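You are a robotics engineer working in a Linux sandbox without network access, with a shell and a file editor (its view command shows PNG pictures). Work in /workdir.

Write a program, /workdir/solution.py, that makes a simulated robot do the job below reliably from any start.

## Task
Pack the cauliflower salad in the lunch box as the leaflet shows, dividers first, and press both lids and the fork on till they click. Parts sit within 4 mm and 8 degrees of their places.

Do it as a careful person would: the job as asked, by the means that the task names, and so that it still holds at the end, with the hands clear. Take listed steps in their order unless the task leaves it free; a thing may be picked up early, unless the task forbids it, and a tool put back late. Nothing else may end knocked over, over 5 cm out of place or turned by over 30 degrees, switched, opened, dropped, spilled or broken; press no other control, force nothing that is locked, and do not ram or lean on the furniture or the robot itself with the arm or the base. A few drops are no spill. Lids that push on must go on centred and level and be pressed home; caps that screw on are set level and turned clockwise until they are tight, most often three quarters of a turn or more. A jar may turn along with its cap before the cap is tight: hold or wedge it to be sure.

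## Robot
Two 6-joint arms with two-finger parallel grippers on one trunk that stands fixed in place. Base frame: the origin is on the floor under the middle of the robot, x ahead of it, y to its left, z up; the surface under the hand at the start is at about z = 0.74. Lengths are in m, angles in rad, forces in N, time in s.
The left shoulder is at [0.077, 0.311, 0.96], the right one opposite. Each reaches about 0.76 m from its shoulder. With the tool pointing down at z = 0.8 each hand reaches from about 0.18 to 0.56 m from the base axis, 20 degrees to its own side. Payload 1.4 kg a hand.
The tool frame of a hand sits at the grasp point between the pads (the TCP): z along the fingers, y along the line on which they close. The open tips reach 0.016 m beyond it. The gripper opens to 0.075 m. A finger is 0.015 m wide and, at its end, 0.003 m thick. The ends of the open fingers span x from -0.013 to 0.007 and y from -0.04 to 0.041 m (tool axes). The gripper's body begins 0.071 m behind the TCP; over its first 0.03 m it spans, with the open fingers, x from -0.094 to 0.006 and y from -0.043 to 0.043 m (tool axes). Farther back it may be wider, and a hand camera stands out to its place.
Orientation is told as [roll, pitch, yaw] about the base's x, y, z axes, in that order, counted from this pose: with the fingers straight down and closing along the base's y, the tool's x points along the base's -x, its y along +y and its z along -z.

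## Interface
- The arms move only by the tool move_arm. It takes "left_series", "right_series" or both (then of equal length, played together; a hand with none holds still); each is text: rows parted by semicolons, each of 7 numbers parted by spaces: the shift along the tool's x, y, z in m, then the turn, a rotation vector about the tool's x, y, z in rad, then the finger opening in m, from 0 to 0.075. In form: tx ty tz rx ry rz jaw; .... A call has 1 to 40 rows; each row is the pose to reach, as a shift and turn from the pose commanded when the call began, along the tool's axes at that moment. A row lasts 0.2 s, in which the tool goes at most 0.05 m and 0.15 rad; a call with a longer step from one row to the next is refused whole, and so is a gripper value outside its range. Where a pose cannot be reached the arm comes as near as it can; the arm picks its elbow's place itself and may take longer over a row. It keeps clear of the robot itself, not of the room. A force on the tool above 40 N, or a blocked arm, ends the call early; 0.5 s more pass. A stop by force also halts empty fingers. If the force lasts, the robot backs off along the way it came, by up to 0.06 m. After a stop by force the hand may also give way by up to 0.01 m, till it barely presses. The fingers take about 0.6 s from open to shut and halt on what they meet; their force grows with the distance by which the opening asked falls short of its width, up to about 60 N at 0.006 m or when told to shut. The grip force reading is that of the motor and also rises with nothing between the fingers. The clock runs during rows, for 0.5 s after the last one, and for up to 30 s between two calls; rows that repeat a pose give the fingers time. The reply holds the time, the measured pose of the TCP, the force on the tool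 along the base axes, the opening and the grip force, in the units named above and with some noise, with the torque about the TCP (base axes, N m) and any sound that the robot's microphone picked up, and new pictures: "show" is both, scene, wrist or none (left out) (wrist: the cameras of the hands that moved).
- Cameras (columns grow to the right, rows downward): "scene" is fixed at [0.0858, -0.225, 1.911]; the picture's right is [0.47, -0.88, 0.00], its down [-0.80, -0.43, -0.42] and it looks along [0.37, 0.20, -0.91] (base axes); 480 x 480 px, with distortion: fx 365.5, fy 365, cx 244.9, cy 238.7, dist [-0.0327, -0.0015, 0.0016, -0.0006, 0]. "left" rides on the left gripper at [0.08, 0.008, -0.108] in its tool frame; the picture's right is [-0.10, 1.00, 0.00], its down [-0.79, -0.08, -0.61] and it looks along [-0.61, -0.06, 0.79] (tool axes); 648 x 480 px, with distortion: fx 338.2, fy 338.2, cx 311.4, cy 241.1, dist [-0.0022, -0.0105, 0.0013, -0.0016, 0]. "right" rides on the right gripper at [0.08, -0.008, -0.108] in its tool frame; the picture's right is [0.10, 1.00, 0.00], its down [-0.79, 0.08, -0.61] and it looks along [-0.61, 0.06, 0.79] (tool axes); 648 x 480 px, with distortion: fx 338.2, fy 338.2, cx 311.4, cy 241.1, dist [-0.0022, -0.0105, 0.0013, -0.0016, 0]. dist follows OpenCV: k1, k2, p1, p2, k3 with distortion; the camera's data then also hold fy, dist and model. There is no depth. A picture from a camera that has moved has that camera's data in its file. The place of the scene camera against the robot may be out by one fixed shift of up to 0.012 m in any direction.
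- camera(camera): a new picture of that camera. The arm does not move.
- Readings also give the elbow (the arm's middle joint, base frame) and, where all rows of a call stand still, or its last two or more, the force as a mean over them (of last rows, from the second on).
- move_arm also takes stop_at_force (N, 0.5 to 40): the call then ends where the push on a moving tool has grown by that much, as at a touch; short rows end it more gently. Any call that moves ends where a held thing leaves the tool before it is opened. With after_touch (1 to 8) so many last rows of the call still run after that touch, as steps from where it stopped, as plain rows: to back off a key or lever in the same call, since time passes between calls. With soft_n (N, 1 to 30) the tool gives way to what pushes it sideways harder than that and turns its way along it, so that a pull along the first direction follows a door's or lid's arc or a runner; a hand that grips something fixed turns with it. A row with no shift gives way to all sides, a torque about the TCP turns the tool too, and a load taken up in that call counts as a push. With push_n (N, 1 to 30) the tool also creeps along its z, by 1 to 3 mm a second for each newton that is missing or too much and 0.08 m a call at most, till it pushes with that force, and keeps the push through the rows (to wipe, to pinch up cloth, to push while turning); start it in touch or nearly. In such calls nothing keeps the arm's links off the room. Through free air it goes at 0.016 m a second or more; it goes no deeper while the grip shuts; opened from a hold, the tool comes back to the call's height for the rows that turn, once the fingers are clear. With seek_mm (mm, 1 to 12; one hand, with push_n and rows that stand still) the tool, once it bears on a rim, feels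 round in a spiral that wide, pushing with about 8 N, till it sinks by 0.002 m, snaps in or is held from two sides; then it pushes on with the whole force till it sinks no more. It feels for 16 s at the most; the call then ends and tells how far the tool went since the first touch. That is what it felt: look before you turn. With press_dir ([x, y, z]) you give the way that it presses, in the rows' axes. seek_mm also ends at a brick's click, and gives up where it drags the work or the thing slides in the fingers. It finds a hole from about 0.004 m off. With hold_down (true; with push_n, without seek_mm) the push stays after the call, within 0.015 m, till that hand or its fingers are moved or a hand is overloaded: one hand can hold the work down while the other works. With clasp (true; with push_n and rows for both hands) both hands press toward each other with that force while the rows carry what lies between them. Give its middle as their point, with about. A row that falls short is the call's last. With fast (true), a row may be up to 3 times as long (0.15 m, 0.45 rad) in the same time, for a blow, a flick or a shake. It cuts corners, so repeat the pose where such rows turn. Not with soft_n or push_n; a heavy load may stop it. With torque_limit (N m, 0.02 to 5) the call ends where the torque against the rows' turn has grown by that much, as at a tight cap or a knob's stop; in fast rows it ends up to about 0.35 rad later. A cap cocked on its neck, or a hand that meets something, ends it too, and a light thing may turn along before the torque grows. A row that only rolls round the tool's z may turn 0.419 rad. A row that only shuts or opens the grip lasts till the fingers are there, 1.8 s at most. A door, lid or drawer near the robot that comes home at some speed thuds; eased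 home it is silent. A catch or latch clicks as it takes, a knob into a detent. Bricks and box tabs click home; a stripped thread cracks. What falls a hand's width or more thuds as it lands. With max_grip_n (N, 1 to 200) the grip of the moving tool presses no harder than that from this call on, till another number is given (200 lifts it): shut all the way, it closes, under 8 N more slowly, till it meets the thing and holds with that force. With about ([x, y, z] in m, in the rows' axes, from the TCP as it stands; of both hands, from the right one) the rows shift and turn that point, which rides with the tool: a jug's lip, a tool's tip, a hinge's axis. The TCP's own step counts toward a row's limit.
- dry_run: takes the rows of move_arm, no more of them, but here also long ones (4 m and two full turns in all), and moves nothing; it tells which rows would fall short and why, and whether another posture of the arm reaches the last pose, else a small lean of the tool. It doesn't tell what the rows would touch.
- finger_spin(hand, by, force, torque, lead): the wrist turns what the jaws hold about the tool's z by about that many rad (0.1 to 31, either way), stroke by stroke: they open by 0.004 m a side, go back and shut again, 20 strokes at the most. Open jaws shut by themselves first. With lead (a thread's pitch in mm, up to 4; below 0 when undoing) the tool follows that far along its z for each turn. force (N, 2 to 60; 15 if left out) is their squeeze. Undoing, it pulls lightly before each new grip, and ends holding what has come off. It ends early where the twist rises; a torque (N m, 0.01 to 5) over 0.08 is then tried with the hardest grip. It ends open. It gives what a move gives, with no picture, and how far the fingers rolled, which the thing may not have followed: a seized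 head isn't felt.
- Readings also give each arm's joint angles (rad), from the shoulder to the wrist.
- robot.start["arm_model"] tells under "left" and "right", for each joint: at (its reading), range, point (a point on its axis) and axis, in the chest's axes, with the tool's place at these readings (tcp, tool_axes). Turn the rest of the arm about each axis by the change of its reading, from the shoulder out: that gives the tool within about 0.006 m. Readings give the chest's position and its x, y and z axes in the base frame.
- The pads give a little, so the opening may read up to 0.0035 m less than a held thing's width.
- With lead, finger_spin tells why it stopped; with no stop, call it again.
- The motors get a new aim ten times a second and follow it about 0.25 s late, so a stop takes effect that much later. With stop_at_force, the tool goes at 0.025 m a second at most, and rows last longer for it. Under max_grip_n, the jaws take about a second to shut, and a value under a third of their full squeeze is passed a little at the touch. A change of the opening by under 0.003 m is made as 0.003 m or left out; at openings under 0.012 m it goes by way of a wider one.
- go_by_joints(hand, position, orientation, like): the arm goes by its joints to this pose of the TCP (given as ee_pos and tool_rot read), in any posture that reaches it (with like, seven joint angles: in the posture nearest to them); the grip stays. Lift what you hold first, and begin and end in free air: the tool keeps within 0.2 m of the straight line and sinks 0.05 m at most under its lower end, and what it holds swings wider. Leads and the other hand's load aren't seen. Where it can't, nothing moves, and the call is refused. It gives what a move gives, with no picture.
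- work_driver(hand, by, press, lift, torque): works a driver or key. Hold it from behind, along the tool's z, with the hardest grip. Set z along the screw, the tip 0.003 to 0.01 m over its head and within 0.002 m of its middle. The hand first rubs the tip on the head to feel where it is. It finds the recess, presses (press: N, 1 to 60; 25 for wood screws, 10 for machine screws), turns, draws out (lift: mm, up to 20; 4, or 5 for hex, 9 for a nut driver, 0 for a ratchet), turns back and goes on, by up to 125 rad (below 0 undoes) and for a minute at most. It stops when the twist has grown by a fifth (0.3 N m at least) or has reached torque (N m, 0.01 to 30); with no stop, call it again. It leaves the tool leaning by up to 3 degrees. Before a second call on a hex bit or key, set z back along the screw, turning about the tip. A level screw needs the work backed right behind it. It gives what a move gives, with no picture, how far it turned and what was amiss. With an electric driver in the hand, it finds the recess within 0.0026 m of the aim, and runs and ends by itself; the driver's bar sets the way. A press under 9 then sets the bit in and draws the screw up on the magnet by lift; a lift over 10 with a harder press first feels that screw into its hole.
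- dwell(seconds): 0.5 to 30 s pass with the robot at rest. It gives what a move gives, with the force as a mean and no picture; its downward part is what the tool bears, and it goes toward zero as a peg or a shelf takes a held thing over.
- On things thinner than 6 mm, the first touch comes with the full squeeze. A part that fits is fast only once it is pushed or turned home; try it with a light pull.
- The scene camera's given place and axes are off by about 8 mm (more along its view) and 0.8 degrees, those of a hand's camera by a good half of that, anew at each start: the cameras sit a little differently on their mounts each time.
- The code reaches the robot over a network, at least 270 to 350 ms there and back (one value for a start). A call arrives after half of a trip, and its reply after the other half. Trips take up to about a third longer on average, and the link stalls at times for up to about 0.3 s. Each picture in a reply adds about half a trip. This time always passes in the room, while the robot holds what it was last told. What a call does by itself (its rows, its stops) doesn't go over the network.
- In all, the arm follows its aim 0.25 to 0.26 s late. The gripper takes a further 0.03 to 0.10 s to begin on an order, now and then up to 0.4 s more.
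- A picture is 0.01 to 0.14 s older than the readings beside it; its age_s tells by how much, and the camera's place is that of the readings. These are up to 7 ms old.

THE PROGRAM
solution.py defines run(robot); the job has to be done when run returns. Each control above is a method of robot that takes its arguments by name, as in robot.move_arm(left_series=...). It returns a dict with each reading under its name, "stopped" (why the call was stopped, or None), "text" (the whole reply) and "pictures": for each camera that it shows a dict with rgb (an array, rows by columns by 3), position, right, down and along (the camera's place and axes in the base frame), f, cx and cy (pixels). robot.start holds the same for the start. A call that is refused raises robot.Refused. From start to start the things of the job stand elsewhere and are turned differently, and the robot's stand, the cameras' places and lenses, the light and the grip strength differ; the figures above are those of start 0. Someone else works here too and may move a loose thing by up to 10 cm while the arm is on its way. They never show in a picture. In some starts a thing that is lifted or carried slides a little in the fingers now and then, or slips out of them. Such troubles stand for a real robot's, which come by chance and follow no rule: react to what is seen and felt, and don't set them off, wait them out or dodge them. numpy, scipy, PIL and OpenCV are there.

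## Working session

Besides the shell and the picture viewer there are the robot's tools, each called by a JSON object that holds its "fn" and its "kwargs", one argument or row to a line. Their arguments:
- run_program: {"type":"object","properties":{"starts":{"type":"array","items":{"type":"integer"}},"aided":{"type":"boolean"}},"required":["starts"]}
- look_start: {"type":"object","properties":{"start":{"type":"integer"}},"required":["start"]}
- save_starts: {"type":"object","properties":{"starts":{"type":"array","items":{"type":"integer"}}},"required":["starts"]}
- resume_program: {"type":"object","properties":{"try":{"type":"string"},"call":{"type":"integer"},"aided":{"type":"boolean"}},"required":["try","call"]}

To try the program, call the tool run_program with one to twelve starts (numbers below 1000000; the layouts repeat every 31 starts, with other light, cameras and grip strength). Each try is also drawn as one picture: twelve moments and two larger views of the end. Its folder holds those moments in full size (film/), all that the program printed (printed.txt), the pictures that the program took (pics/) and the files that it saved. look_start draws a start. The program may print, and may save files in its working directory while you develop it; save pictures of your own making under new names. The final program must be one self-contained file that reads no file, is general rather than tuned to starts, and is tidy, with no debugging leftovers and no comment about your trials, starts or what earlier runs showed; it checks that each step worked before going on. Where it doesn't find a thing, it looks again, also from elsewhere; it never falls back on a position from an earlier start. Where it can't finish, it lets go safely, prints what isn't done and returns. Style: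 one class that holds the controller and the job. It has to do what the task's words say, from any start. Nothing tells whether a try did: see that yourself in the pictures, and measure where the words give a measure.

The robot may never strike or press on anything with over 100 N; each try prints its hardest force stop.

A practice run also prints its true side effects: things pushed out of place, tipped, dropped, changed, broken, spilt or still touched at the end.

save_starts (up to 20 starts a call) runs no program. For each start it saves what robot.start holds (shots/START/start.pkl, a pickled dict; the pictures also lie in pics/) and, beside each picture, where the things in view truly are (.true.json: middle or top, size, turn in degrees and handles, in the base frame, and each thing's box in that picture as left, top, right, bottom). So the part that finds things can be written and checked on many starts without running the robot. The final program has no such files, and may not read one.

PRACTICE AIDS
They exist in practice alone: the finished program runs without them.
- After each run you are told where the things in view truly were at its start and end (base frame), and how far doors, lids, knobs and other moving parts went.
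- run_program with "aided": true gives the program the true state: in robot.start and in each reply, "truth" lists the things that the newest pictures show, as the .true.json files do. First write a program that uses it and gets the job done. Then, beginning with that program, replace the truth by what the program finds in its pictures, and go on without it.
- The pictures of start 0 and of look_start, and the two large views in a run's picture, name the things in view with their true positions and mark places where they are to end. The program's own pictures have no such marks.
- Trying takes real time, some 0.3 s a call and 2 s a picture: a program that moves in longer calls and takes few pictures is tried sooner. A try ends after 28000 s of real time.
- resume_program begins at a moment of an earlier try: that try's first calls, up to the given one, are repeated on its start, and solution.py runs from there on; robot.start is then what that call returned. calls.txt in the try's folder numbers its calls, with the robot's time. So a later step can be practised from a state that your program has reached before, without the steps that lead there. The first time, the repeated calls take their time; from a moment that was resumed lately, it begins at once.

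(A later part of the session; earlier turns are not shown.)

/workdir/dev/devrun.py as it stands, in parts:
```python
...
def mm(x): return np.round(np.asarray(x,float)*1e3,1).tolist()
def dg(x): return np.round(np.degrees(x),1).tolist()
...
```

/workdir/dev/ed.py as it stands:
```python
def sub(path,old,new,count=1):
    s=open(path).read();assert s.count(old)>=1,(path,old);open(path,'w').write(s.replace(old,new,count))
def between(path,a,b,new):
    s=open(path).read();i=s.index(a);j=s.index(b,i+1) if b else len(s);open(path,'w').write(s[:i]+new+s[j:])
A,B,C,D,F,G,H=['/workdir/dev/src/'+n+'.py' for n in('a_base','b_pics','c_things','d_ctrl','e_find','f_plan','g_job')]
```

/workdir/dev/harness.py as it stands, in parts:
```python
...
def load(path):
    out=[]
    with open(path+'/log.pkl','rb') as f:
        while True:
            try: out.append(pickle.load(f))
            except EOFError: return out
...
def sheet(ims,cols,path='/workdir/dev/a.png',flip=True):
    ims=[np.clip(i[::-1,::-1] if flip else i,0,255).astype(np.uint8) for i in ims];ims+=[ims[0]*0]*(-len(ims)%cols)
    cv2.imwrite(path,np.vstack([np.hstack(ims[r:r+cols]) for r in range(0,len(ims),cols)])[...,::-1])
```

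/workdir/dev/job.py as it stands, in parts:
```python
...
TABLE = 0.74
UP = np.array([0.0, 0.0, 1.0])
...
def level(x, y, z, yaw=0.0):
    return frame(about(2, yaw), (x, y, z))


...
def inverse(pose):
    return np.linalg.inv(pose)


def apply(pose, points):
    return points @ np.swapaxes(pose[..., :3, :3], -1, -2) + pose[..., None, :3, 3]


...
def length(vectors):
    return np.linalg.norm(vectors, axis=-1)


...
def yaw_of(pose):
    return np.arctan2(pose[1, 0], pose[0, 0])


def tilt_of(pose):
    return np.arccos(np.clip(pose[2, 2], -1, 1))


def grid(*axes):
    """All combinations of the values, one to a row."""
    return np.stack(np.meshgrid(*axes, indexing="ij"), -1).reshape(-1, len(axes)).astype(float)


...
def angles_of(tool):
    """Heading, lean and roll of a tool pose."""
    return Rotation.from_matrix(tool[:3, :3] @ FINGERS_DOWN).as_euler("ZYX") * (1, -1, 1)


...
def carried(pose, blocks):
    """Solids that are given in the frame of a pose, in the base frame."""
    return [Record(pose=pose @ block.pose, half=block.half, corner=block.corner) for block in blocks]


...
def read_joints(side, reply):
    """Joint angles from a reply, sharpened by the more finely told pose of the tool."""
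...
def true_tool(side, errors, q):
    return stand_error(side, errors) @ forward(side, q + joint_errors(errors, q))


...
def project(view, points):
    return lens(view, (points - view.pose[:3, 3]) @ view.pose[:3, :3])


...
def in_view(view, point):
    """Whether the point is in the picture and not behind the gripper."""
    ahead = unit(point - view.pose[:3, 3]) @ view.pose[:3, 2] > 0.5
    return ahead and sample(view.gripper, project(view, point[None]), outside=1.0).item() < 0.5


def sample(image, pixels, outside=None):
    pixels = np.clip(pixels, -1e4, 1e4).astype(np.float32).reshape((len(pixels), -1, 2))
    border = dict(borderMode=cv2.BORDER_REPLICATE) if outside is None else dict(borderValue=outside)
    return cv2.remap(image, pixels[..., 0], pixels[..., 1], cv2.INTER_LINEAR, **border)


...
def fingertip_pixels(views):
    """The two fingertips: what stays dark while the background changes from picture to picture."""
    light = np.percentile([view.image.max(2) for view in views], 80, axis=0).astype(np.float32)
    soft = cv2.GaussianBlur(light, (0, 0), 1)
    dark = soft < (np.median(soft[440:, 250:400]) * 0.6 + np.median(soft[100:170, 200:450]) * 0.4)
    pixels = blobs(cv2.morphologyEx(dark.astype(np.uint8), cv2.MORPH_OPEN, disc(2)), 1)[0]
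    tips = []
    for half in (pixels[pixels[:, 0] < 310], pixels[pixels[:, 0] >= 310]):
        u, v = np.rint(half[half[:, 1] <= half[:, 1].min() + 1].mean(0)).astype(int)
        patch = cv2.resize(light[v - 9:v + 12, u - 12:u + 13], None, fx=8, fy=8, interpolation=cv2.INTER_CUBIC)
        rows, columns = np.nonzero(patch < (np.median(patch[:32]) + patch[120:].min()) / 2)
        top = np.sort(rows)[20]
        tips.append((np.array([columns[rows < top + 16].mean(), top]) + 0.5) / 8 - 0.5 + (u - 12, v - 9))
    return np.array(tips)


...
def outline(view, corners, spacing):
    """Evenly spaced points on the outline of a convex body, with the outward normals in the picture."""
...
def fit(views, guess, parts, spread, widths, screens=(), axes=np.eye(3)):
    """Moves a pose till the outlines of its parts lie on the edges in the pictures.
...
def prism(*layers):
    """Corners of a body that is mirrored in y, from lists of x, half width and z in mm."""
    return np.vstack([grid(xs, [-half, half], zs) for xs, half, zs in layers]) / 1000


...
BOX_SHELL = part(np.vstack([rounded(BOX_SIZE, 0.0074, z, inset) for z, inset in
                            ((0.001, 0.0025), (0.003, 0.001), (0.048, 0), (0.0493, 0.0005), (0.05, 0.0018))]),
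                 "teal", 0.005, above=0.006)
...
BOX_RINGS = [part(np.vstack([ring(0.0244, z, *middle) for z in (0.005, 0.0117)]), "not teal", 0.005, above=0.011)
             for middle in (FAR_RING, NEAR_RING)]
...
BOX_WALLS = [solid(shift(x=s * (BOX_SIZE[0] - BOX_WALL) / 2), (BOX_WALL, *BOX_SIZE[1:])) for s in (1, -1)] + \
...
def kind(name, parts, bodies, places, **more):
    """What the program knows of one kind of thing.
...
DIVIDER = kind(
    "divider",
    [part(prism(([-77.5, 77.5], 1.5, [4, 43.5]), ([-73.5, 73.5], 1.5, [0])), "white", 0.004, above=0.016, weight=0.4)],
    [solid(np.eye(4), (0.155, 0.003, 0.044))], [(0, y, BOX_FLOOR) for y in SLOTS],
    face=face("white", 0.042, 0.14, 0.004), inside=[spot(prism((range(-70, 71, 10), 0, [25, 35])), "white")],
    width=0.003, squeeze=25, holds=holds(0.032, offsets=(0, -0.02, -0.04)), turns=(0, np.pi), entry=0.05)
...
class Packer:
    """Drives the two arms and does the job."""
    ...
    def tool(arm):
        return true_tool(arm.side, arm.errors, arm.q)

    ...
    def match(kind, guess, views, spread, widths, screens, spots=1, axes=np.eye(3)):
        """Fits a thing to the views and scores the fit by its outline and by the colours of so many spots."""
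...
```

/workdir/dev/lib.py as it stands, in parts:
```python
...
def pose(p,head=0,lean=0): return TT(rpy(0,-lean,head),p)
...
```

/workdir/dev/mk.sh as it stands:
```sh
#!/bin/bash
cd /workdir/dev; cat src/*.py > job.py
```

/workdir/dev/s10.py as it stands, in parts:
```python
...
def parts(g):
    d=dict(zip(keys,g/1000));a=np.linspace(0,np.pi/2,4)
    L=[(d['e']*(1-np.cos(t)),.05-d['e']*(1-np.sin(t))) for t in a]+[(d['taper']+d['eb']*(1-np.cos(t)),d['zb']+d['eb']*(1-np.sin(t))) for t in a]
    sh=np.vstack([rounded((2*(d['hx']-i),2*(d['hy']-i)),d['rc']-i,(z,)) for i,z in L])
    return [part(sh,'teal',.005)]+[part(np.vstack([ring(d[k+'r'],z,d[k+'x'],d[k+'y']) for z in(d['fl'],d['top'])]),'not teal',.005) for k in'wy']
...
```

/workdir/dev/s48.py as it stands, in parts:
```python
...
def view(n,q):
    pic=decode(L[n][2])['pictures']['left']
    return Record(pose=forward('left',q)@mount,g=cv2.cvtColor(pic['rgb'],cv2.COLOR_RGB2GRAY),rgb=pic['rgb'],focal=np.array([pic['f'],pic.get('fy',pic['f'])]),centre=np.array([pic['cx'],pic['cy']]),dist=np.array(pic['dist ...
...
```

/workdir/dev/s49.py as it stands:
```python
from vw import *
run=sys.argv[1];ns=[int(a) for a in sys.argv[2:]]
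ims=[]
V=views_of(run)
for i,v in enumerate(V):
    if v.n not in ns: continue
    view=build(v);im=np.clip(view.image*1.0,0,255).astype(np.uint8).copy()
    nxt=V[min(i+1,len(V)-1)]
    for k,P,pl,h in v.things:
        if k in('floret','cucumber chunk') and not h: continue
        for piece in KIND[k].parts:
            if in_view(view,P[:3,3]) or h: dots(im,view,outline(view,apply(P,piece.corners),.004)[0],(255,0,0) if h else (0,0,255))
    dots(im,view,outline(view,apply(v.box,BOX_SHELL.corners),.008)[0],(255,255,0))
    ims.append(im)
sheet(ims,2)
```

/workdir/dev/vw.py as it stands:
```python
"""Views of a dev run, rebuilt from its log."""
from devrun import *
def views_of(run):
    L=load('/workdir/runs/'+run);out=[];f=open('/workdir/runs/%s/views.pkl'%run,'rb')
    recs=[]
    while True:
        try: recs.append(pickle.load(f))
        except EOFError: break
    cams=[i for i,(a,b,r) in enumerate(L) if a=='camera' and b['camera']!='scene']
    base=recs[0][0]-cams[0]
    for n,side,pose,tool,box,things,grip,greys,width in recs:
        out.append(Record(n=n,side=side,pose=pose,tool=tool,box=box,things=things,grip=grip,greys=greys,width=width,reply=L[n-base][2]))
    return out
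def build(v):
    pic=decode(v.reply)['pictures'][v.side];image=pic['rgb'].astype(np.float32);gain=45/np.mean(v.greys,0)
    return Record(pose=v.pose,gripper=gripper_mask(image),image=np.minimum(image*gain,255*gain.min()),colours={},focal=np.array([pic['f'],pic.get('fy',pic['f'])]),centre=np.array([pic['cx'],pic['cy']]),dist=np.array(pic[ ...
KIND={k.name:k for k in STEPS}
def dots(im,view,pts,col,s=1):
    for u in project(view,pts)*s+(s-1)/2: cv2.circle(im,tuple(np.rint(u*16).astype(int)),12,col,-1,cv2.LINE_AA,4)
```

View /workdir/dev/a.png

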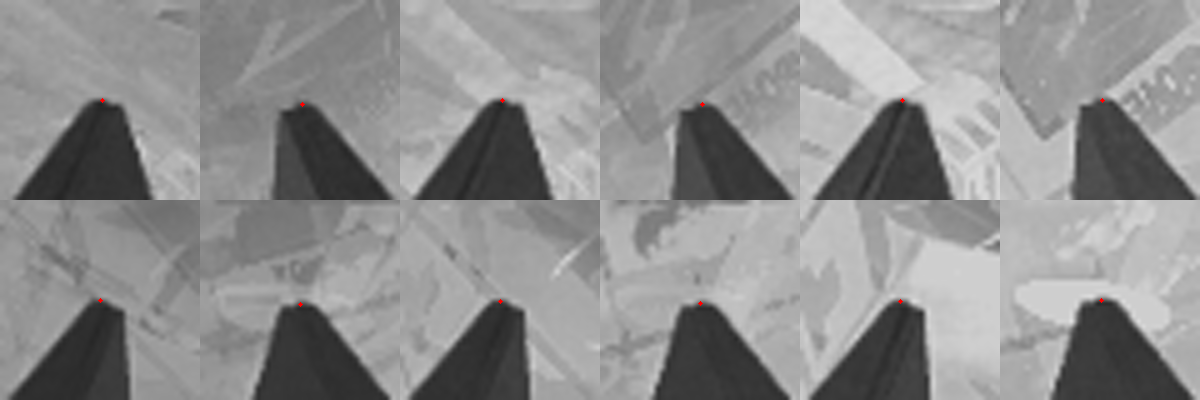

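```bash
cd /workdir && head -50 runs/024_start33/printed.txt | cut -c1-200; echo; head -30 runs/024_start32/printed.txt | cut -c1-200; echo; head -20 runs/024_start31/printed.txt | cut -c1-200
```

```text
53 SURVEY
72   missing [] unsure ['floret']
72 PICK divider [ 0.408 -0.216] right cost0.5 direct
74   confirm divider 1 sc0.91 seen0.79 d [0.3, -0.8, -0.1] e[-1.4, -1.1, 0.0] t0/0
82   down [0.5, -0.7, 0.8] [0.1, -0.2, -0.3] att [81.0, 30.0, 0.0] F [1.0, -0.0, 3.0]
86   grip sc0.94 seen0.30 w 2.6 d [0.4, 0.1, -0.1] [0.0, -0.0, 0.0] e[-2.4, 1.1, -0.7] t0/1
94   down [5.8, 3.1, 42.5] [0.9, -1.3, 0.1] att [-0.0, 30.0, -0.0] F [1.0, 1.0, 4.0]
95   PUT FAILED
97   grip sc1.00 seen0.30 w 2.6 d [0.3, -0.0, 0.2] [0.0, -0.1, 0.0] e[-3.0, 1.0, -1.0] t0/1
105   down [4.1, 3.4, 42.2] [0.8, -1.1, -0.1] att [-0.0, 30.0, -0.0] F [-1.0, -2.0, 4.0]
106   PUT FAILED
108   grip sc0.84 seen0.30 w 2.6 d [-0.2, 0.0, -0.1] [0.0, -0.0, -0.0] e[-0.8, -1.2, -0.3] t0/1
113   down [0.8, -0.5, -0.3] [-0.2, 0.1, 0.1] att [90.0, 30.0, 0.0] F [-1.0, 0.0, 4.0]
115 STUDY divider [0.39 0.  ]
122 SURVEY
141   missing [] unsure ['floret']
141   studied [0.11, 0.0] e[-2.9, 0.0, 20.8] t0/90
141 PICK divider [ 0.366 -0.209] right cost0.5 direct
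143   confirm divider 1 sc0.80 seen0.79 d [-0.1, -0.3, -0.1] e[-0.3, -0.2, -1.1] t0/0
152   down [-0.7, 0.2, -1.0] [0.6, 0.9, 0.6] att [81.0, 30.0, 0.0] F [-0.0, 0.0, 2.0]
156   grip sc0.91 seen0.30 w 2.2 d [0.3, 0.3, -0.5] [0.1, 0.2, 0.1] e[-2.1, 0.9, -1.3] t0/0
174   down [0.6, 1.3, 2.9] [0.1, -0.3, -0.2] att [0.0, 31.0, -1.0] F [1.0, 0.0, 3.0]
174   let go est[0.7, 1.3, 2.9] t0 F [1.0, 0.0, 3.0]
177   confirm divider 1 sc1.00 seen0.67 d [-1.5, -0.6, -0.2] est[-1.5, -0.7, -0.2] t0 TRUE[-0.1, -0.5, 0.3] t0
177 PICK divider [ 0.565 -0.322] right cost0.1 direct
179   confirm divider 1 sc0.74 seen0.80 d [0.4, 2.4, -0.0] e[61.6, -354.4, 0.7] t0/0
186   down [-2.3, -0.1, -3.0] [1.6, 0.8, 0.5] att [-14.0, 22.0, -0.0] F [-1.0, 0.0, 2.0]
188   PICK FAILED w 0.0
188 STUDY divider [ 0.564 -0.319]
194 SURVEY
214   missing [] unsure ['floret']
214   studied [0.07, 0.0] e[60.5, -354.2, 66.3] t1/0
214 PICK divider [ 0.582 -0.326] right cost0.1 direct
216   confirm divider 1 sc0.84 seen0.65 d [0.7, 2.7, 0.0] e[78.7, -358.1, 0.9] t0/0
224   down [-0.6, -0.8, -2.1] [1.2, 0.3, -0.1] att [-14.0, 22.0, -0.0] F [-0.0, 0.0, 2.0]
226   PICK FAILED w 0.0
226 STUDY divider [ 0.582 -0.323]
232 SURVEY
252   missing [] unsure ['floret']
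252   studied [0.06, 0.0] e[78.0, -358.5, 69.2] t1/0
252 PICK divider [ 0.521 -0.519] right cost0.1 direct
254   confirm divider 1 sc0.05 seen0.61 d [-0.2, -1.0, 0.0] e[128.5, -519.0, 26.0] t0/90
254   PICK FAILED w 0.0
254 STUDY divider [ 0.521 -0.519]
260   studied [0.31] e[132.9, -507.8, 26.0] t0/90
260 PICK divider [ 0.526 -0.508] right cost0.1 direct
262   confirm divider 1 sc0.00 seen0.61 d [0.0, 0.0, 0.0] e[132.9, -507.8, 26.0] t0/90
262   PICK FAILED w 0.0
262 STUDY divider [ 0.526 -0.508]
268 SURVEY

60 SURVEY
79   missing [] unsure ['floret']
79 PICK divider [ 0.388 -0.201] right cost0.5 direct
81   confirm divider 1 sc1.00 seen0.75 d [0.1, -0.9, -0.2] e[0.9, -2.4, -0.6] t0/0
87   down [-0.9, 0.1, -1.2] [-0.1, 0.6, 0.4] att [88.0, 30.0, 0.0] F [-0.0, 1.0, 3.0]
91   grip sc0.98 seen0.30 w 2.3 d [-0.0, -0.1, 0.2] [0.0, -0.0, -0.0] e[-2.2, -0.2, -1.1] t0/0
97   down [2.3, 1.9, 42.1] [0.9, -0.6, 0.1] att [-4.0, 30.0, -0.0] F [-2.0, -2.0, 4.0]
98   PUT FAILED
100   grip sc1.00 seen0.33 w 2.3 d [0.2, -0.1, 0.3] [0.0, -0.2, -0.0] e[-1.8, 0.2, -0.1] t0/1
110   down [3.2, 2.9, 41.6] [-0.0, -1.2, -0.4] att [-4.0, 29.0, -0.0] F [-1.0, -1.0, 3.0]
111   PUT FAILED
113   grip sc1.00 seen0.32 w 2.3 d [-0.1, -0.0, 0.0] [-0.0, -0.2, -0.0] e[1.0, -1.9, -0.1] t0/1
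119   down [1.4, 0.8, 2.0] [-0.1, 0.1, -0.1] att [90.0, 29.0, 0.0] F [0.0, 1.0, 3.0]
121 STUDY divider [0.368 0.   ]
128   studied [0.95] e[-1.5, -1.1, 1.2] t0/1
128 PICK divider [ 0.344 -0.2  ] right cost0.5 direct
131   confirm divider 1 sc1.00 seen0.75 d [-0.3, 0.7, 0.0] e[0.6, -1.0, -0.9] t0/0
139   down [-1.3, -0.3, -0.5] [-0.2, 1.2, 0.4] att [88.0, 30.0, 0.0] F [-1.0, -0.0, 2.0]
143   grip sc0.99 seen0.33 w 2.3 d [0.5, 0.1, -0.2] [0.0, -0.2, 0.0] e[-0.7, 0.2, -1.4] t0/1
151   down [7.1, 4.4, 30.8] [0.9, -2.5, -0.3] att [-4.0, 29.0, -0.0] F [1.0, 1.0, 7.0]
152   PUT FAILED
154   grip sc1.00 seen0.33 w 2.3 d [0.8, -0.2, 1.0] [-0.1, -1.4, -0.1] e[-1.2, 0.1, -1.5] t1/4
166   down [6.9, 3.8, 29.9] [1.3, -1.8, -0.1] att [-6.0, 28.0, -0.0] F [-3.0, -2.0, 5.0]
167   PUT FAILED
169   grip sc0.73 seen0.34 w 2.3 d [-0.7, 0.1, -0.5] [0.0, 0.6, 0.0] e[0.3, -3.0, -1.5] t0/8
177   down [0.1, 2.6, 3.2] [0.5, -0.0, -0.4] att [90.0, 29.0, 0.0] F [-0.0, 1.0, 6.0]
179 STUDY divider [0.388 0.   ]
186   studied [0.91] e[-1.5, -1.8, 2.0] t0/1
186 PICK divider [0.386 0.001] left cost0.0 direct
188   confirm divider 1 sc0.95 seen0.76 d [1.6, 2.2, -0.3] e[0.1, 0.5, 1.7] t0/1

53 SURVEY
72   missing [] unsure ['cucumber chunk', 'floret', 'floret', 'floret']
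72 PICK divider [ 0.436 -0.415] right cost0.0 direct
74   confirm divider 1 sc1.00 seen0.83 d [-1.6, 2.6, -0.2] e[-2.8, 1.4, -0.2] t0/0
81   down [-1.7, 0.1, -0.9] [0.5, 0.2, -0.4] att [-89.0, 7.0, 0.0] F [-0.0, -0.0, 2.0]
85   grip sc0.81 seen0.56 w 2.5 d [-1.7, -0.3, -0.8] [-0.0, -0.2, 0.0] e[-1.8, -0.9, 1.0] t0/0
94   down [-2.3, -1.3, 0.6] [0.5, 0.1, -0.0] att [-5.0, 7.0, -0.0] F [2.0, -1.0, 4.0]
94   let go est[-2.2, -1.4, 0.5] t0 F [2.0, -1.0, 4.0]
97   confirm divider 1 sc0.99 seen0.74 d [-1.3, -0.7, -0.1] est[-1.3, -0.9, -0.1] t0 TRUE[1.0, -0.4, 0.3] t0
97 PICK divider [ 0.392 -0.416] right cost0.0 direct
99   confirm divider 1 sc1.00 seen0.85 d [-6.5, 0.5, -0.1] e[-2.3, -0.5, -1.1] t0/3
108   down [-0.8, -0.4, -0.4] [-1.0, -0.4, -0.3] att [-90.0, 7.0, 0.0] F [1.0, 0.0, 2.0]
112   grip sc0.81 seen0.52 w 2.5 d [-0.5, -0.1, 0.0] [0.0, 0.1, 0.0] e[-0.5, -0.8, -1.4] t0/1
121   down [-0.7, 1.0, 0.0] [-0.4, 0.3, 0.2] att [-5.0, 9.0, 1.0] F [1.0, -1.0, 4.0]
121   let go est[-0.8, 0.8, -0.0] t0 F [1.0, -1.0, 4.0]
124   confirm divider 1 sc1.00 seen0.74 d [-1.0, 1.0, -0.1] est[-1.1, 0.9, -0.1] t0 TRUE[0.2, -0.2, 0.3] t0
124 DONE divider
124 STUDY floret [0.379 0.165]
131   studied [0.78, 0.29, 0.38, 0.25, 0.23, 0.29, 0.25, 0.38, 0.19] e[2.6, -0.6, 0.9] t0/0
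131 STUDY floret [0.444 0.286]
```

```bash
cd /workdir && cat > dev/s54.py <<'E'
from vw import *
run=sys.argv[1];a,b=int(sys.argv[2]),int(sys.argv[3]);side=sys.argv[4] if len(sys.argv)>4 else 'right'
L=load('/workdir/runs/'+run)
p=pickle.load(open(sorted(glob.glob('/workdir/runs/%s/ck*.pkl'%run))[0],'rb'))
arm=[x for x in p['arms'] if x.side==side][0]
for n in range(a,b+1):
    name,kw,r=L[n]
    if name=='camera':
        T=r.get('truth') or []
        bx=[t for t in T if t['name']=='lunch box']
        print(n,'camera',[(t['name'],mm(t['centre']),t['tilt'],t.get('yaw',t.get('turn'))) for t in T if t['name'] in('lunch box',sys.argv[5] if len(sys.argv)>5 else 'divider')]);continue
    q=read_joints(side,r);t=true_tool(side,arm.errors,q)
    print(n,name,len(kw.get(side+'_series','').split(';')),mm(t[:3,3]),dg(angles_of(t)),dg(q),np.round(r.get(side+'_mean force',r[side+'_ft_force']),0).tolist(),np.round(r[side+'_wrist_torque'],2).tolist())
E
OMP_NUM_THREADS=1 python dev/s54.py 024_start33 85 106; OMP_NUM_THREADS=1 python dev/s49.py 024_start33 86 90 91 92 93 100 101 102 103
```

```text
85 move_arm 29 [496.1, 35.6, 854.0] [-0.3, 30.0, 0.3] [38.8, 55.5, -36.3, 48.9, -16.0, 39.9] [-9.0, -9.0, -1.0] [0.1, -0.1, 0.06]
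86 camera [('lunch box', [503.0, 22.0, 765.0], 0, -90.0), ('divider', [366.0, -209.0, 767.0], 0, -99.0), ('divider', [505.0, 34.0, 839.0], 1, 180.0)]
87 move_arm 6 [497.8, 37.1, 843.5] [-0.5, 30.4, 0.7] [38.8, 55.9, -34.7, 46.3, -16.0, 40.0] [1.0, 0.0, 2.0] [-0.07, 0.15, 0.04]
88 move_arm 4 [497.0, 35.7, 832.0] [-0.4, 30.1, 0.1] [38.9, 56.8, -33.7, 45.1, -16.3, 40.1] [1.0, 1.0, 3.0] [-0.01, 0.13, 0.07]
89 move_arm 4 [497.1, 35.4, 831.8] [0.1, 30.0, -0.1] [38.8, 56.8, -33.7, 45.1, -16.3, 39.7] [-3.0, -3.0, 1.0] [0.04, 0.01, -0.04]
90 camera [('lunch box', [503.0, 22.0, 765.0], 0, -90.0), ('divider', [366.0, -209.0, 767.0], 0, -99.0), ('divider', [506.0, 34.0, 817.0], 0, 180.0)]
91 move_arm 4 [494.9, 33.7, 831.0] [0.4, 29.6, -0.7] [38.9, 56.8, -33.7, 45.7, -16.4, 39.6] [-2.0, -2.0, 0.0] [0.1, -0.09, 0.0]
92 move_arm 4 [496.6, 35.5, 831.4] [0.2, 30.0, -0.2] [38.9, 56.8, -33.7, 45.1, -16.3, 39.7] [1.0, 0.0, 2.0] [0.0, 0.08, -0.01]
93 camera [('lunch box', [503.0, 22.0, 765.0], 0, -90.0), ('divider', [366.0, -209.0, 767.0], 0, -99.0), ('divider', [505.0, 34.0, 817.0], 0, -180.0)]
94 move_arm 6 [501.8, 38.3, 823.5] [-0.3, 31.4, 0.5] [38.9, 57.3, -32.4, 41.8, -16.8, 39.7] [1.0, 1.0, 4.0] [-0.01, -0.02, -0.05]
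95 move_arm 9 [500.3, 37.0, 845.9] [-0.0, 30.7, -0.1] [38.9, 56.6, -36.4, 47.4, -16.7, 39.7] [-1.0, -1.0, -4.0] [0.1, -0.04, -0.04]
96 move_arm 4 [495.9, 34.1, 847.3] [-0.1, 29.9, -0.7] [38.9, 56.3, -36.4, 48.9, -16.8, 40.1] [1.0, 0.0, -4.0] [0.09, -0.09, 0.04]
97 camera [('lunch box', [503.0, 22.0, 765.0], 0, -90.0), ('divider', [366.0, -209.0, 767.0], 0, -99.0), ('divider', [505.0, 32.0, 831.0], 1, 180.0)]
98 move_arm 6 [496.5, 37.4, 845.5] [-0.5, 30.0, 0.3] [39.0, 56.3, -36.0, 47.8, -16.2, 40.3] [6.0, 5.0, 1.0] [-0.16, 0.02, 0.04]
99 move_arm 8 [496.3, 36.8, 835.1] [-0.1, 30.2, 0.4] [38.9, 56.2, -33.3, 44.9, -16.1, 39.8] [7.0, 6.0, 0.0] [-0.09, 0.06, -0.04]
100 camera [('lunch box', [503.0, 22.0, 765.0], 0, -90.0), ('divider', [366.0, -209.0, 767.0], 0, -99.0), ('divider', [505.0, 35.0, 820.0], 1, 180.0)]
101 move_arm 4 [495.5, 36.3, 832.2] [0.1, 30.1, 0.1] [39.0, 56.3, -33.0, 44.6, -16.2, 39.8] [0.0, 1.0, 2.0] [-0.11, 0.06, -0.09]
102 move_arm 4 [495.7, 35.7, 832.0] [0.1, 30.2, -0.1] [39.0, 56.3, -32.9, 44.6, -16.4, 39.7] [2.0, 2.0, 2.0] [0.01, 0.11, -0.03]
103 move_arm 3 [495.9, 35.3, 831.6] [0.1, 30.2, -0.2] [39.0, 56.4, -32.9, 44.6, -16.5, 39.7] [0.0, 0.0, 2.0] [0.04, 0.09, 0.02]
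104 camera [('lunch box', [503.0, 22.0, 765.0], 0, -90.0), ('divider', [366.0, -209.0, 767.0], 0, -99.0), ('divider', [505.0, 34.0, 817.0], 1, -180.0)]
105 move_arm 6 [500.4, 39.1, 823.4] [-0.8, 31.1, 0.6] [39.0, 57.5, -32.9, 42.5, -16.8, 40.3] [-1.0, -2.0, 4.0] [-0.06, 0.02, 0.03]
106 move_arm 9 [499.2, 38.1, 846.5] [-0.7, 30.7, 0.3] [39.0, 56.4, -36.2, 47.3, -16.7, 40.3] [-1.0, -1.0, -4.0] [0.08, -0.05, 0.08]
```

View /workdir/dev/a.png

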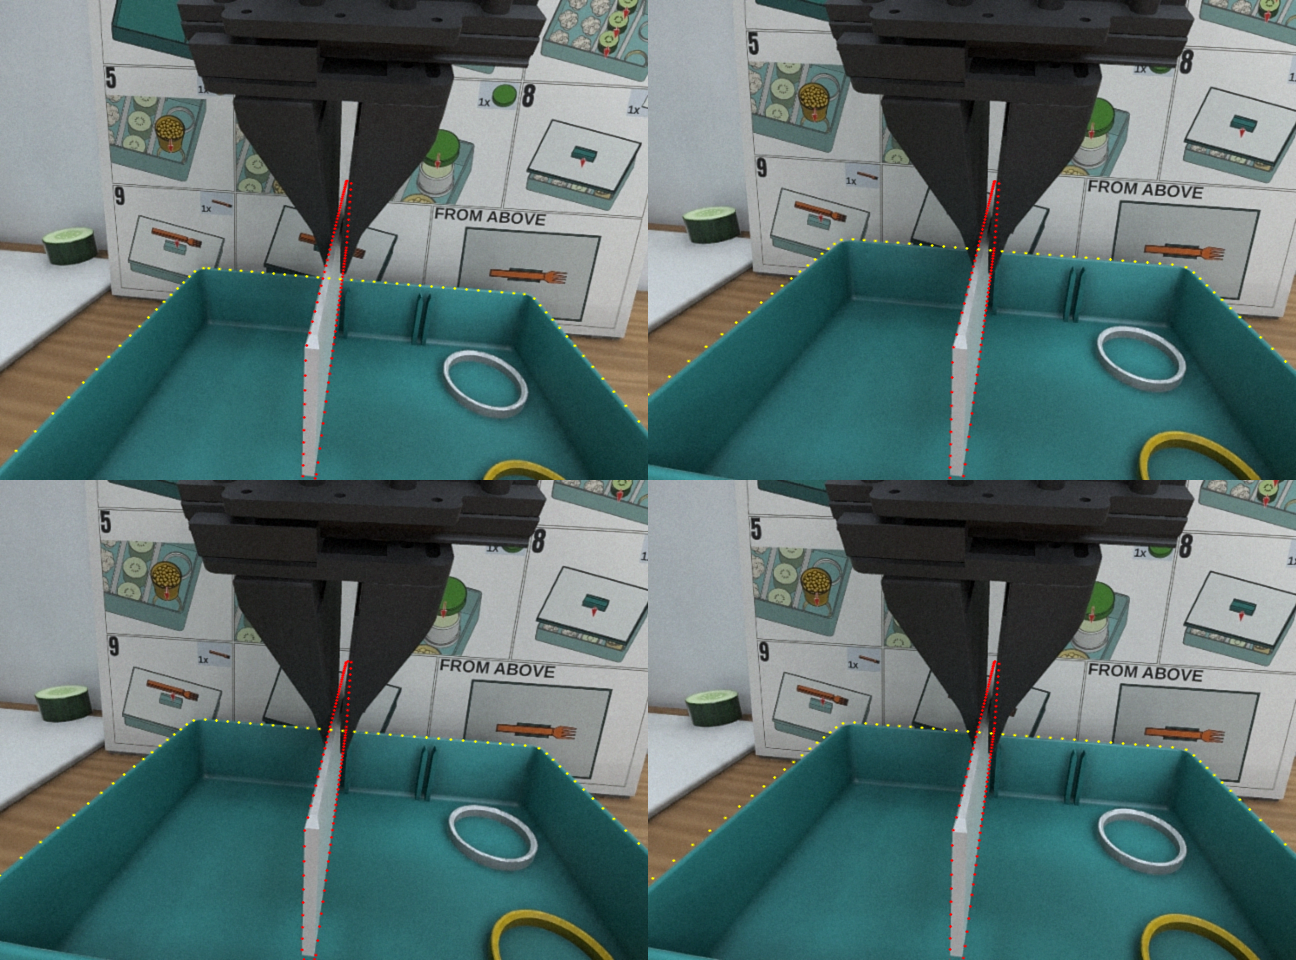

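```bash
cd /workdir && cat > dev/s55.py <<'E'
from vw import *
ims=[]
for run,n in (('024_start31',97),('024_start31',124),('024_start33',177)):
    v=[v for v in views_of(run) if v.n==n][0];view=build(v)
    T=v.reply['truth'];bx=[t for t in T if t['name']=='lunch box'][0]
    f=fit([view],level(*v.box[:2,3],TABLE,yaw_of(v.box)),[BOX_SHELL]+BOX_RINGS,[0.003,0.003,0.001,0.003,0.003,0.01],(14,8,4,3),carried(v.box,BOX_WALLS))
    print(run,n,'box e',mm(f.pose[:3,3]-bx['centre']+(0,0,.025)),'sd',mm(np.sqrt(np.diag(np.linalg.inv(f.information)))[:3]))
    k,P,pl,h=[t for t in v.things if t[0]=='divider' and abs(t[1][2,3]-.744)<.001][-1]
    idx=int(np.argmin([length((f.pose@Q)[:3,3]-P[:3,3]) for Q in DIVIDER.places]));S=f.pose@DIVIDER.places[idx]
    s=4;im=cv2.resize(np.clip(view.image*1.2,0,255).astype(np.uint8),None,fx=s,fy=s,interpolation=cv2.INTER_CUBIC)
    dots(im,view,outline(view,apply(f.pose,BOX_SHELL.corners),.003)[0],(255,255,0),s)
    dots(im,view,outline(view,apply(S,DIVIDER.parts[0].corners),.002)[0],(255,0,0),s)
    dots(im,view,apply(S,prism(([-77.5,77.5],1.5,[44]))),(0,0,255),s)
    for e in (-1,1):
        u,w=(project(view,apply(S,np.array([[e*.0775,0,.035]])))[0]*s).astype(int)
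        w=min(max(w,200),480*s-200);ims.append(im[w-200:w+200,u-100:u+100])
sheet(ims,6)
E
OMP_NUM_THREADS=1 python dev/s55.py
```

```text
024_start31 97 box e [0.5, -0.8, -0.2] sd [0.1, 0.1, 0.1]
024_start31 124 box e [0.5, -1.4, -0.1] sd [0.2, 0.1, 0.1]
024_start33 177 box e [-0.1, 0.3, 0.1] sd [0.1, 0.1, 0.1]
```

View /workdir/dev/a.png

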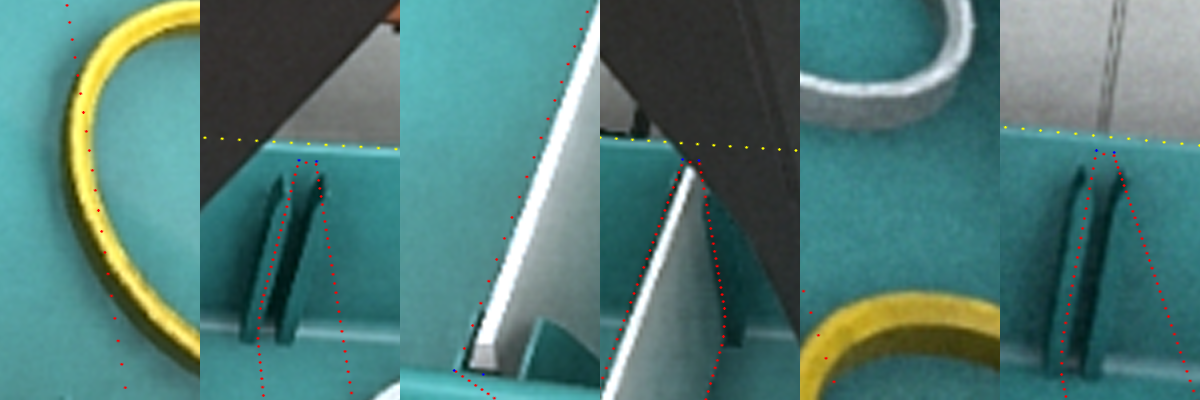

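```bash
cd /workdir && cat > dev/s56.py <<'E'
from vw import *
ims=[]
for run in ('024_start33','024_start32'):
  best=[]
  p=pickle.load(open(sorted(glob.glob('/workdir/runs/%s/ck*.pkl'%run),key=lambda s:int(s.split('ck')[-1][:-4]))[0],'rb'))
  D=[t.pose for t in p['things'] if t.kind.name=='divider']
  for v in views_of(run):
    if v.n>80 or v.side!='right': continue
    view=build(v)
    P=min(D,key=lambda P:length(P[:3,3]-view.pose[:3,3]))
    if all(in_view(view,x) for x in apply(P,prism(([-77,77],0,[20])))):
        px=project(view,apply(P,prism(([-77,77],0,[0,44]))));best.append((cv2.contourArea(cv2.convexHull(np.float32(px))),v.n,view,P))
  for a,n,view,P in sorted(best,key=lambda b:-b[0])[:2]:
    print(run,n,a)
    xs=np.arange(-90,90,.15)/1e3;zs=np.arange(52,-6,-.15)/1e3
    side=np.sign(apply(inverse(P),view.pose[None,:3,3])[0,1])
    g=grid(zs,xs);pts=apply(P,np.c_[g[:,1],0*g[:,0]+side*.0015,g[:,0]])
    im=sample(view.image,project(view,pts).reshape(len(zs),len(xs),2));im=np.clip(im*1.2,0,255).astype(np.uint8).copy()
    for x in (-77.5,-73.5,73.5,77.5):
        for z in (0,4,40,44): cv2.circle(im,(int((x+90)/.15),int((52-z)/.15)),2,(255,0,0),-1)
    ims.append(im)
sheet(ims,1,flip=False)
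E
OMP_NUM_THREADS=1 python dev/s56.py
```

```text
024_start33 68 5341.480317624169
024_start32 75 5751.183666438563
```

View /workdir/dev/a.png

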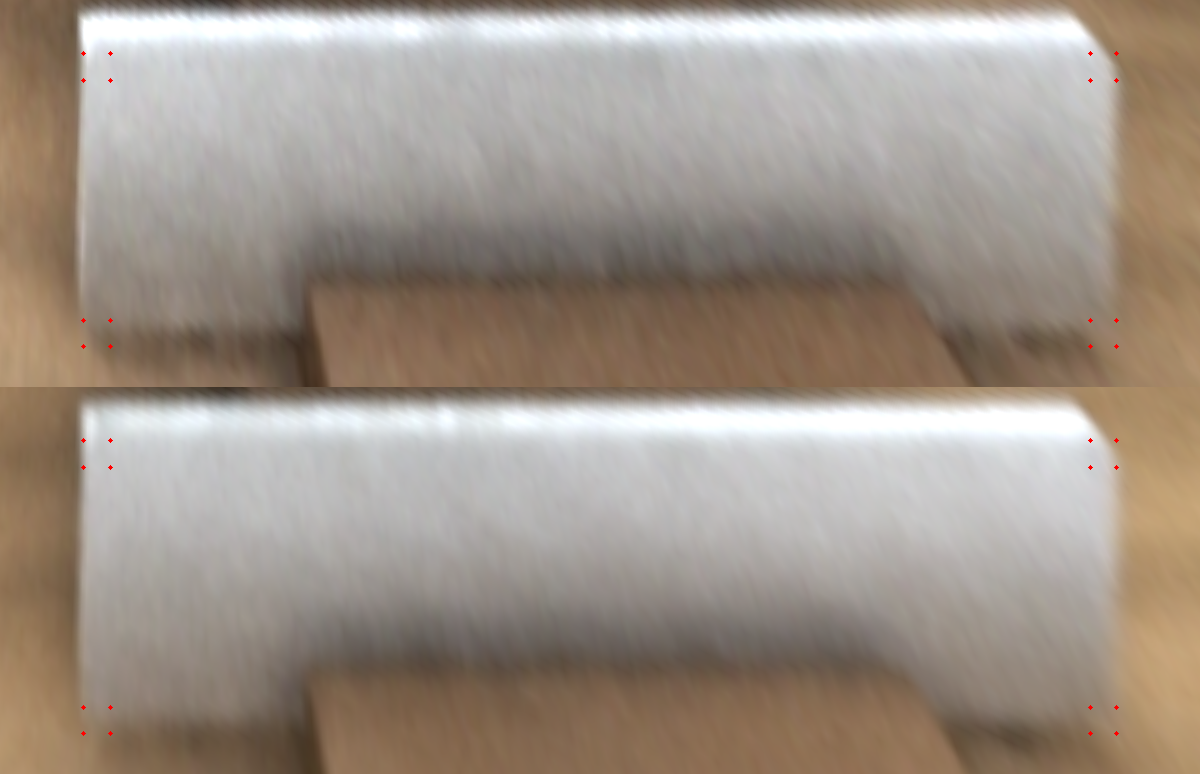

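```bash
cd /workdir && cat > dev/s57.py <<'E'
from vw import *
ims=[]
for v in views_of('024_start33'):
    if 115<v.n<122:
        view=build(v);t=[t for t in v.reply['truth'] if t['name']=='divider' and t['tilt']>45]
        if not t: continue
        print(v.n,t[0]);c=t[0]['centre']
        ys=np.arange(90,-90,-.15)/1e3;xs=np.arange(28,-28,-.15)/1e3
        g=grid(xs,ys);pts=np.c_[g[:,0]+c[0],g[:,1]+c[1],0*g[:,0]+.743]
        im=sample(view.image,project(view,pts).reshape(len(xs),len(ys),2));im=np.clip(im*1.1,0,255).astype(np.uint8).copy()
        for y in (-77.5,77.5):
            for x in (-22,22): cv2.circle(im,(int((90-y)/.15),int((28-x)/.15)),2,(255,0,0),-1)
        ims.append(im)
sheet(ims,1,flip=False)
E
OMP_NUM_THREADS=1 python dev/s57.py
```

```text
118 {'name': 'divider', 'centre': [0.393, 0.0, 0.741], 'size': [0.155, 0.003, 0.044], 'yaw': -88.0, 'tilt': 90, 'foot_top_z': [0.74, 0.743]}
120 {'name': 'divider', 'centre': [0.393, 0.0, 0.741], 'size': [0.155, 0.003, 0.044], 'yaw': -88.0, 'tilt': 90, 'foot_top_z': [0.74, 0.743]}
```

View /workdir/dev/a.png

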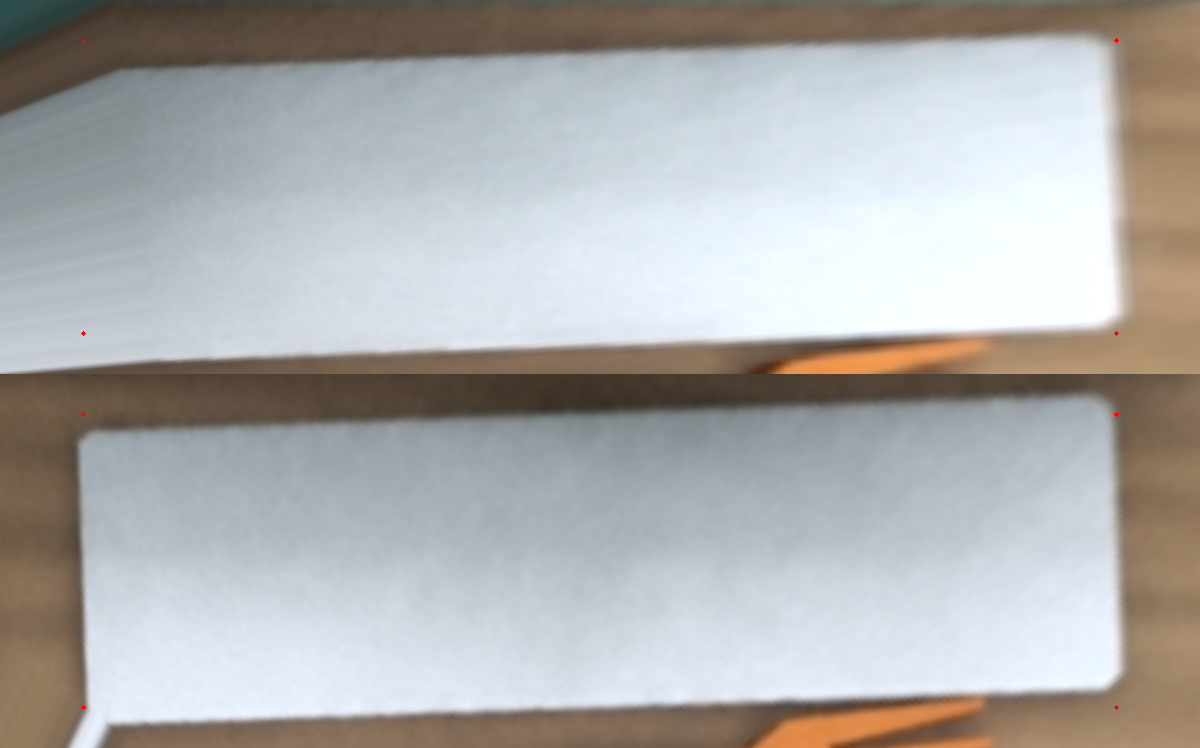

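```bash
cd /workdir/dev && cat > e_.py <<'E'
from ed import *
sub(C,'prism(([-77.5, 77.5], 1.5, [4, 43.5]), ([-73.5, 73.5], 1.5, [0]))','prism(([-77.5, 77.5], 1.5, [2, 42]), ([-75.5, 75.5], 1.5, [0, 44]))')
sub(B,'''    light = np.percentile([view.image.max(2) for view in views], 80, axis=0).astype(np.float32)
    soft = cv2.GaussianBlur(light, (0, 0), 1)
    dark = soft < (np.median(soft[440:, 250:400]) * 0.6 + np.median(soft[100:170, 200:450]) * 0.4)
''','''    light = np.max([view.image.max(2) for view in views], 0).astype(np.float32)
    soft = cv2.GaussianBlur(light, (0, 0), 1)
    dark = soft < np.median(soft[440:, 250:400]) + 45
''')
E
python e_.py && ./mk.sh && cd .. && cat > dev/s58.py <<'E'
from vw import *
# held / racked / placed divider: fit against truth, both relative to the box where it shows
for run in ('024_start31','024_start32','024_start33','013_start40'):
  try: V=views_of(run)
  except Exception as e: print(run,e);continue
  for v in V:
    if v.n>330: break
    T=v.reply.get('truth') or [];bx=[t for t in T if t['name']=='lunch box']
    held=[t for t in v.things if t[0]=='divider' and t[3]]
    if not held or not bx or abs(held[0][1][0,0])<.8: continue
    view=build(v);P=held[0][1];bx=bx[0]
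    f=fit([view],level(*v.box[:2,3],TABLE,yaw_of(v.box)),[BOX_SHELL]+BOX_RINGS,[0.003,0.003,0.001,0.003,0.003,0.01],(14,8,4,3),carried(v.box,BOX_WALLS)+carried(P,DIVIDER.bodies))
    t=min([t for t in T if t['name']=='divider'],key=lambda t:length(t['centre']-P[:3,3]))
    g=Packer.match(DIVIDER,P,[view],[0.003,0.002,0.003,0.005,0.03,0.005],(20,12,6,4),(),axes=v.tool[:3,:3])
    eb=f.pose[:3,3]-bx['centre']+(0,0,.025);ed=apply(g.pose,UP[None]*.022)[0]-t['centre']
    print(run,v.n,v.side,'box e',mm(eb),'div e',mm(ed),'rel',mm(ed-eb),'moved',mm(g.pose[:3,3]-P[:3,3]),'sd',mm(np.sqrt(np.diag(np.linalg.inv(g.information)))[:3]),'sc%.2f'%g.score,'tilt',dg(tilt_of(g.pose)),t['tilt'])
E
OMP_NUM_THREADS=1 python dev/s58.py
```

```text
024_start31 85 right box e [-0.5, -0.3, -0.3] div e [-2.0, -0.9, 0.4] rel [-1.5, -0.6, 0.7] moved [1.2, -0.5, 0.2] sd [1.4, 0.4, 2.9] sc0.81 tilt 0.3 0
024_start31 91 right box e [-0.3, -0.1, -0.3] div e [-1.3, -0.9, 1.4] rel [-1.0, -0.8, 1.7] moved [-0.1, -0.1, -0.0] sd [1.4, 0.4, 2.9] sc0.89 tilt 0.8 1
024_start31 112 right box e [0.3, -0.8, -0.0] div e [-0.7, -0.8, -1.1] rel [-1.0, -0.0, -1.1] moved [0.4, -0.2, 0.1] sd [1.4, 0.4, 2.9] sc0.81 tilt 0.4 1
024_start31 116 right box e [-0.6, -1.1, -0.1] div e [-1.3, -0.7, -1.4] rel [-0.7, 0.5, -1.3] moved [-0.0, -0.1, -0.0] sd [1.4, 0.4, 2.9] sc0.83 tilt 0.4 1
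024_start31 118 right box e [-0.5, -1.2, 0.0] div e [-1.4, -0.7, -1.6] rel [-1.0, 0.5, -1.6] moved [-0.1, -0.1, -0.0] sd [1.4, 0.4, 2.9] sc0.85 tilt 0.4 1
024_start32 91 right box e [-0.2, 0.2, -0.4] div e [-2.5, -0.2, -0.9] rel [-2.3, -0.5, -0.5] moved [-0.2, -0.2, -0.3] sd [2.3, 0.6, 2.3] sc1.00 tilt 0.3 0
024_start32 96 right box e [-0.3, 0.2, -0.7] div e [-2.4, -0.5, -1.0] rel [-2.1, -0.7, -0.3] moved [-0.2, -0.1, -0.2] sd [2.3, 0.6, 2.3] sc0.94 tilt 0.5 1
024_start32 100 right box e [0.9, 0.4, 0.4] div e [-2.1, 0.2, 0.1] rel [-3.0, -0.3, -0.2] moved [-0.3, -0.1, -0.4] sd [2.3, 0.5, 2.3] sc1.00 tilt 0.5 1
024_start32 106 right box e [0.6, 0.8, -0.2] div e [-1.6, -0.4, -0.3] rel [-2.2, -1.2, -0.1] moved [-0.1, -0.1, -0.2] sd [2.3, 0.5, 2.3] sc1.00 tilt 1.3 2
024_start32 109 right box e [-0.0, 0.9, 0.1] div e [-1.7, -0.1, -0.7] rel [-1.7, -1.1, -0.8] moved [-0.1, -0.1, -0.1] sd [2.3, 0.5, 2.3] sc1.00 tilt 1.0 1
024_start32 143 right box e [-0.1, 0.6, -0.8] div e [-0.8, 0.2, -1.5] rel [-0.7, -0.4, -0.7] moved [-0.6, 0.1, -0.5] sd [2.3, 0.6, 2.3] sc0.94 tilt 0.7 1
024_start32 149 right box e [-0.4, 0.2, -1.1] div e [-1.3, -0.8, -2.3] rel [-1.0, -1.0, -1.2] moved [-0.2, -0.1, -0.3] sd [2.2, 0.5, 2.3] sc1.00 tilt 0.5 0
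024_start32 154 right box e [1.9, 0.6, 0.5] div e [-1.8, -0.1, -1.0] rel [-3.8, -0.7, -1.5] moved [-0.9, -0.4, -1.0] sd [2.2, 0.6, 2.4] sc1.00 tilt 1.7 4
024_start32 160 right box e [-0.5, 1.2, 0.2] div e [-2.9, -0.0, -2.3] rel [-2.4, -1.2, -2.6] moved [0.1, -0.0, 0.1] sd [2.2, 0.5, 2.4] sc1.00 tilt 0.9 3
024_start32 162 right box e [0.6, 0.2, -0.3] div e [-1.9, 0.1, -1.7] rel [-2.5, -0.0, -1.4] moved [0.1, -0.0, 0.1] sd [2.2, 0.5, 2.4] sc0.98 tilt 0.4 2
024_start32 164 right box e [0.5, 0.3, -0.7] div e [-2.1, 0.1, -2.6] rel [-2.6, -0.2, -2.0] moved [0.1, -0.0, 0.1] sd [2.2, 0.5, 2.4] sc0.98 tilt 0.5 3
024_start32 198 left box e [0.5, 0.6, -0.3] div e [-1.8, 1.1, 1.9] rel [-2.4, 0.5, 2.2] moved [-0.8, 0.1, -0.3] sd [1.9, 0.5, 2.8] sc0.74 tilt 0.3 0
024_start32 204 left box e [0.7, 0.7, -0.5] div e [-1.3, 0.4, 2.0] rel [-1.9, -0.3, 2.5] moved [-0.2, 0.1, -0.1] sd [1.8, 0.5, 2.8] sc0.90 tilt 0.8 1
024_start32 206 left box e [0.5, 0.7, -0.7] div e [-1.8, 0.5, 1.5] rel [-2.3, -0.2, 2.2] moved [-0.3, 0.1, -0.1] sd [1.8, 0.5, 2.8] sc0.95 tilt 0.6 1
024_start32 226 right box e [-0.1, -0.5, -0.9] div e [-3.7, -0.9, 4.1] rel [-3.5, -0.3, 4.9] moved [-1.5, -0.7, -1.2] sd [1.9, 0.5, 2.6] sc0.99 tilt 1.1 1
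024_start32 229 right box e [-0.8, -0.7, -0.6] div e [-2.5, -1.1, 2.3] rel [-1.7, -0.4, 2.9] moved [-0.4, -0.1, -0.2] sd [1.9, 0.5, 2.7] sc1.00 tilt 0.7 1
024_start33 86 right box e [-0.1, 1.0, 0.1] div e [-2.4, 1.1, -0.7] rel [-2.3, 0.1, -0.7] moved [-0.4, 0.1, -0.4] sd [2.5, 0.5, 2.4] sc0.92 tilt 0.5 1
024_start33 90 right box e [-1.1, 0.7, -0.6] div e [-3.0, 0.5, -1.0] rel [-1.9, -0.2, -0.4] moved [-0.2, -0.1, -0.2] sd [2.5, 0.5, 2.3] sc1.00 tilt 0.1 0
024_start33 93 right box e [-0.9, 0.5, -0.5] div e [-2.5, 0.4, -1.4] rel [-1.5, -0.1, -1.0] moved [-0.2, -0.0, -0.3] sd [2.5, 0.5, 2.3] sc1.00 tilt 0.2 0
024_start33 97 right box e [-0.5, 1.2, 0.2] div e [-3.2, 1.0, -0.9] rel [-2.7, -0.2, -1.1] moved [-0.4, -0.1, -0.5] sd [2.5, 0.5, 2.4] sc1.00 tilt 0.6 1
024_start33 100 right box e [-1.0, 0.6, -0.8] div e [-2.9, 0.3, -2.0] rel [-2.0, -0.3, -1.2] moved [-0.1, -0.1, -0.1] sd [2.5, 0.5, 2.3] sc1.00 tilt 0.5 1
024_start33 104 right box e [-0.9, 0.9, -0.6] div e [-3.5, 0.6, -1.4] rel [-2.6, -0.4, -0.8] moved [-0.1, -0.1, -0.2] sd [2.5, 0.5, 2.3] sc1.00 tilt 0.5 1
024_start33 156 right box e [0.2, 1.0, -0.4] div e [-2.0, 1.0, -1.6] rel [-2.2, 0.1, -1.2] moved [-0.3, 0.4, -0.3] sd [2.5, 0.5, 2.3] sc0.92 tilt 0.4 0
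024_start33 160 right box e [-2.1, 1.5, 0.5] div e [-2.7, 0.6, -2.3] rel [-0.5, -0.9, -2.8] moved [-0.3, -0.1, -0.4] sd [2.5, 0.5, 2.3] sc1.00 tilt 0.7 1
024_start33 165 right box e [0.2, 0.8, -0.2] div e [-1.7, 0.6, -1.2] rel [-1.9, -0.1, -1.0] moved [-0.3, -0.1, -0.4] sd [2.5, 0.5, 2.3] sc1.00 tilt 0.4 0
024_start33 168 right box e [-1.2, 0.5, -0.8] div e [-2.7, 0.6, -2.4] rel [-1.5, 0.2, -1.6] moved [-0.3, -0.1, -0.4] sd [2.5, 0.5, 2.3] sc1.00 tilt 1.0 1
013_start40 113 right box e [0.1, 0.5, -0.4] div e [-0.9, -1.0, 2.3] rel [-0.9, -1.4, 2.7] moved [-0.5, -0.2, -0.0] sd [1.6, 0.3, 2.9] sc0.71 tilt 0.2 1
```

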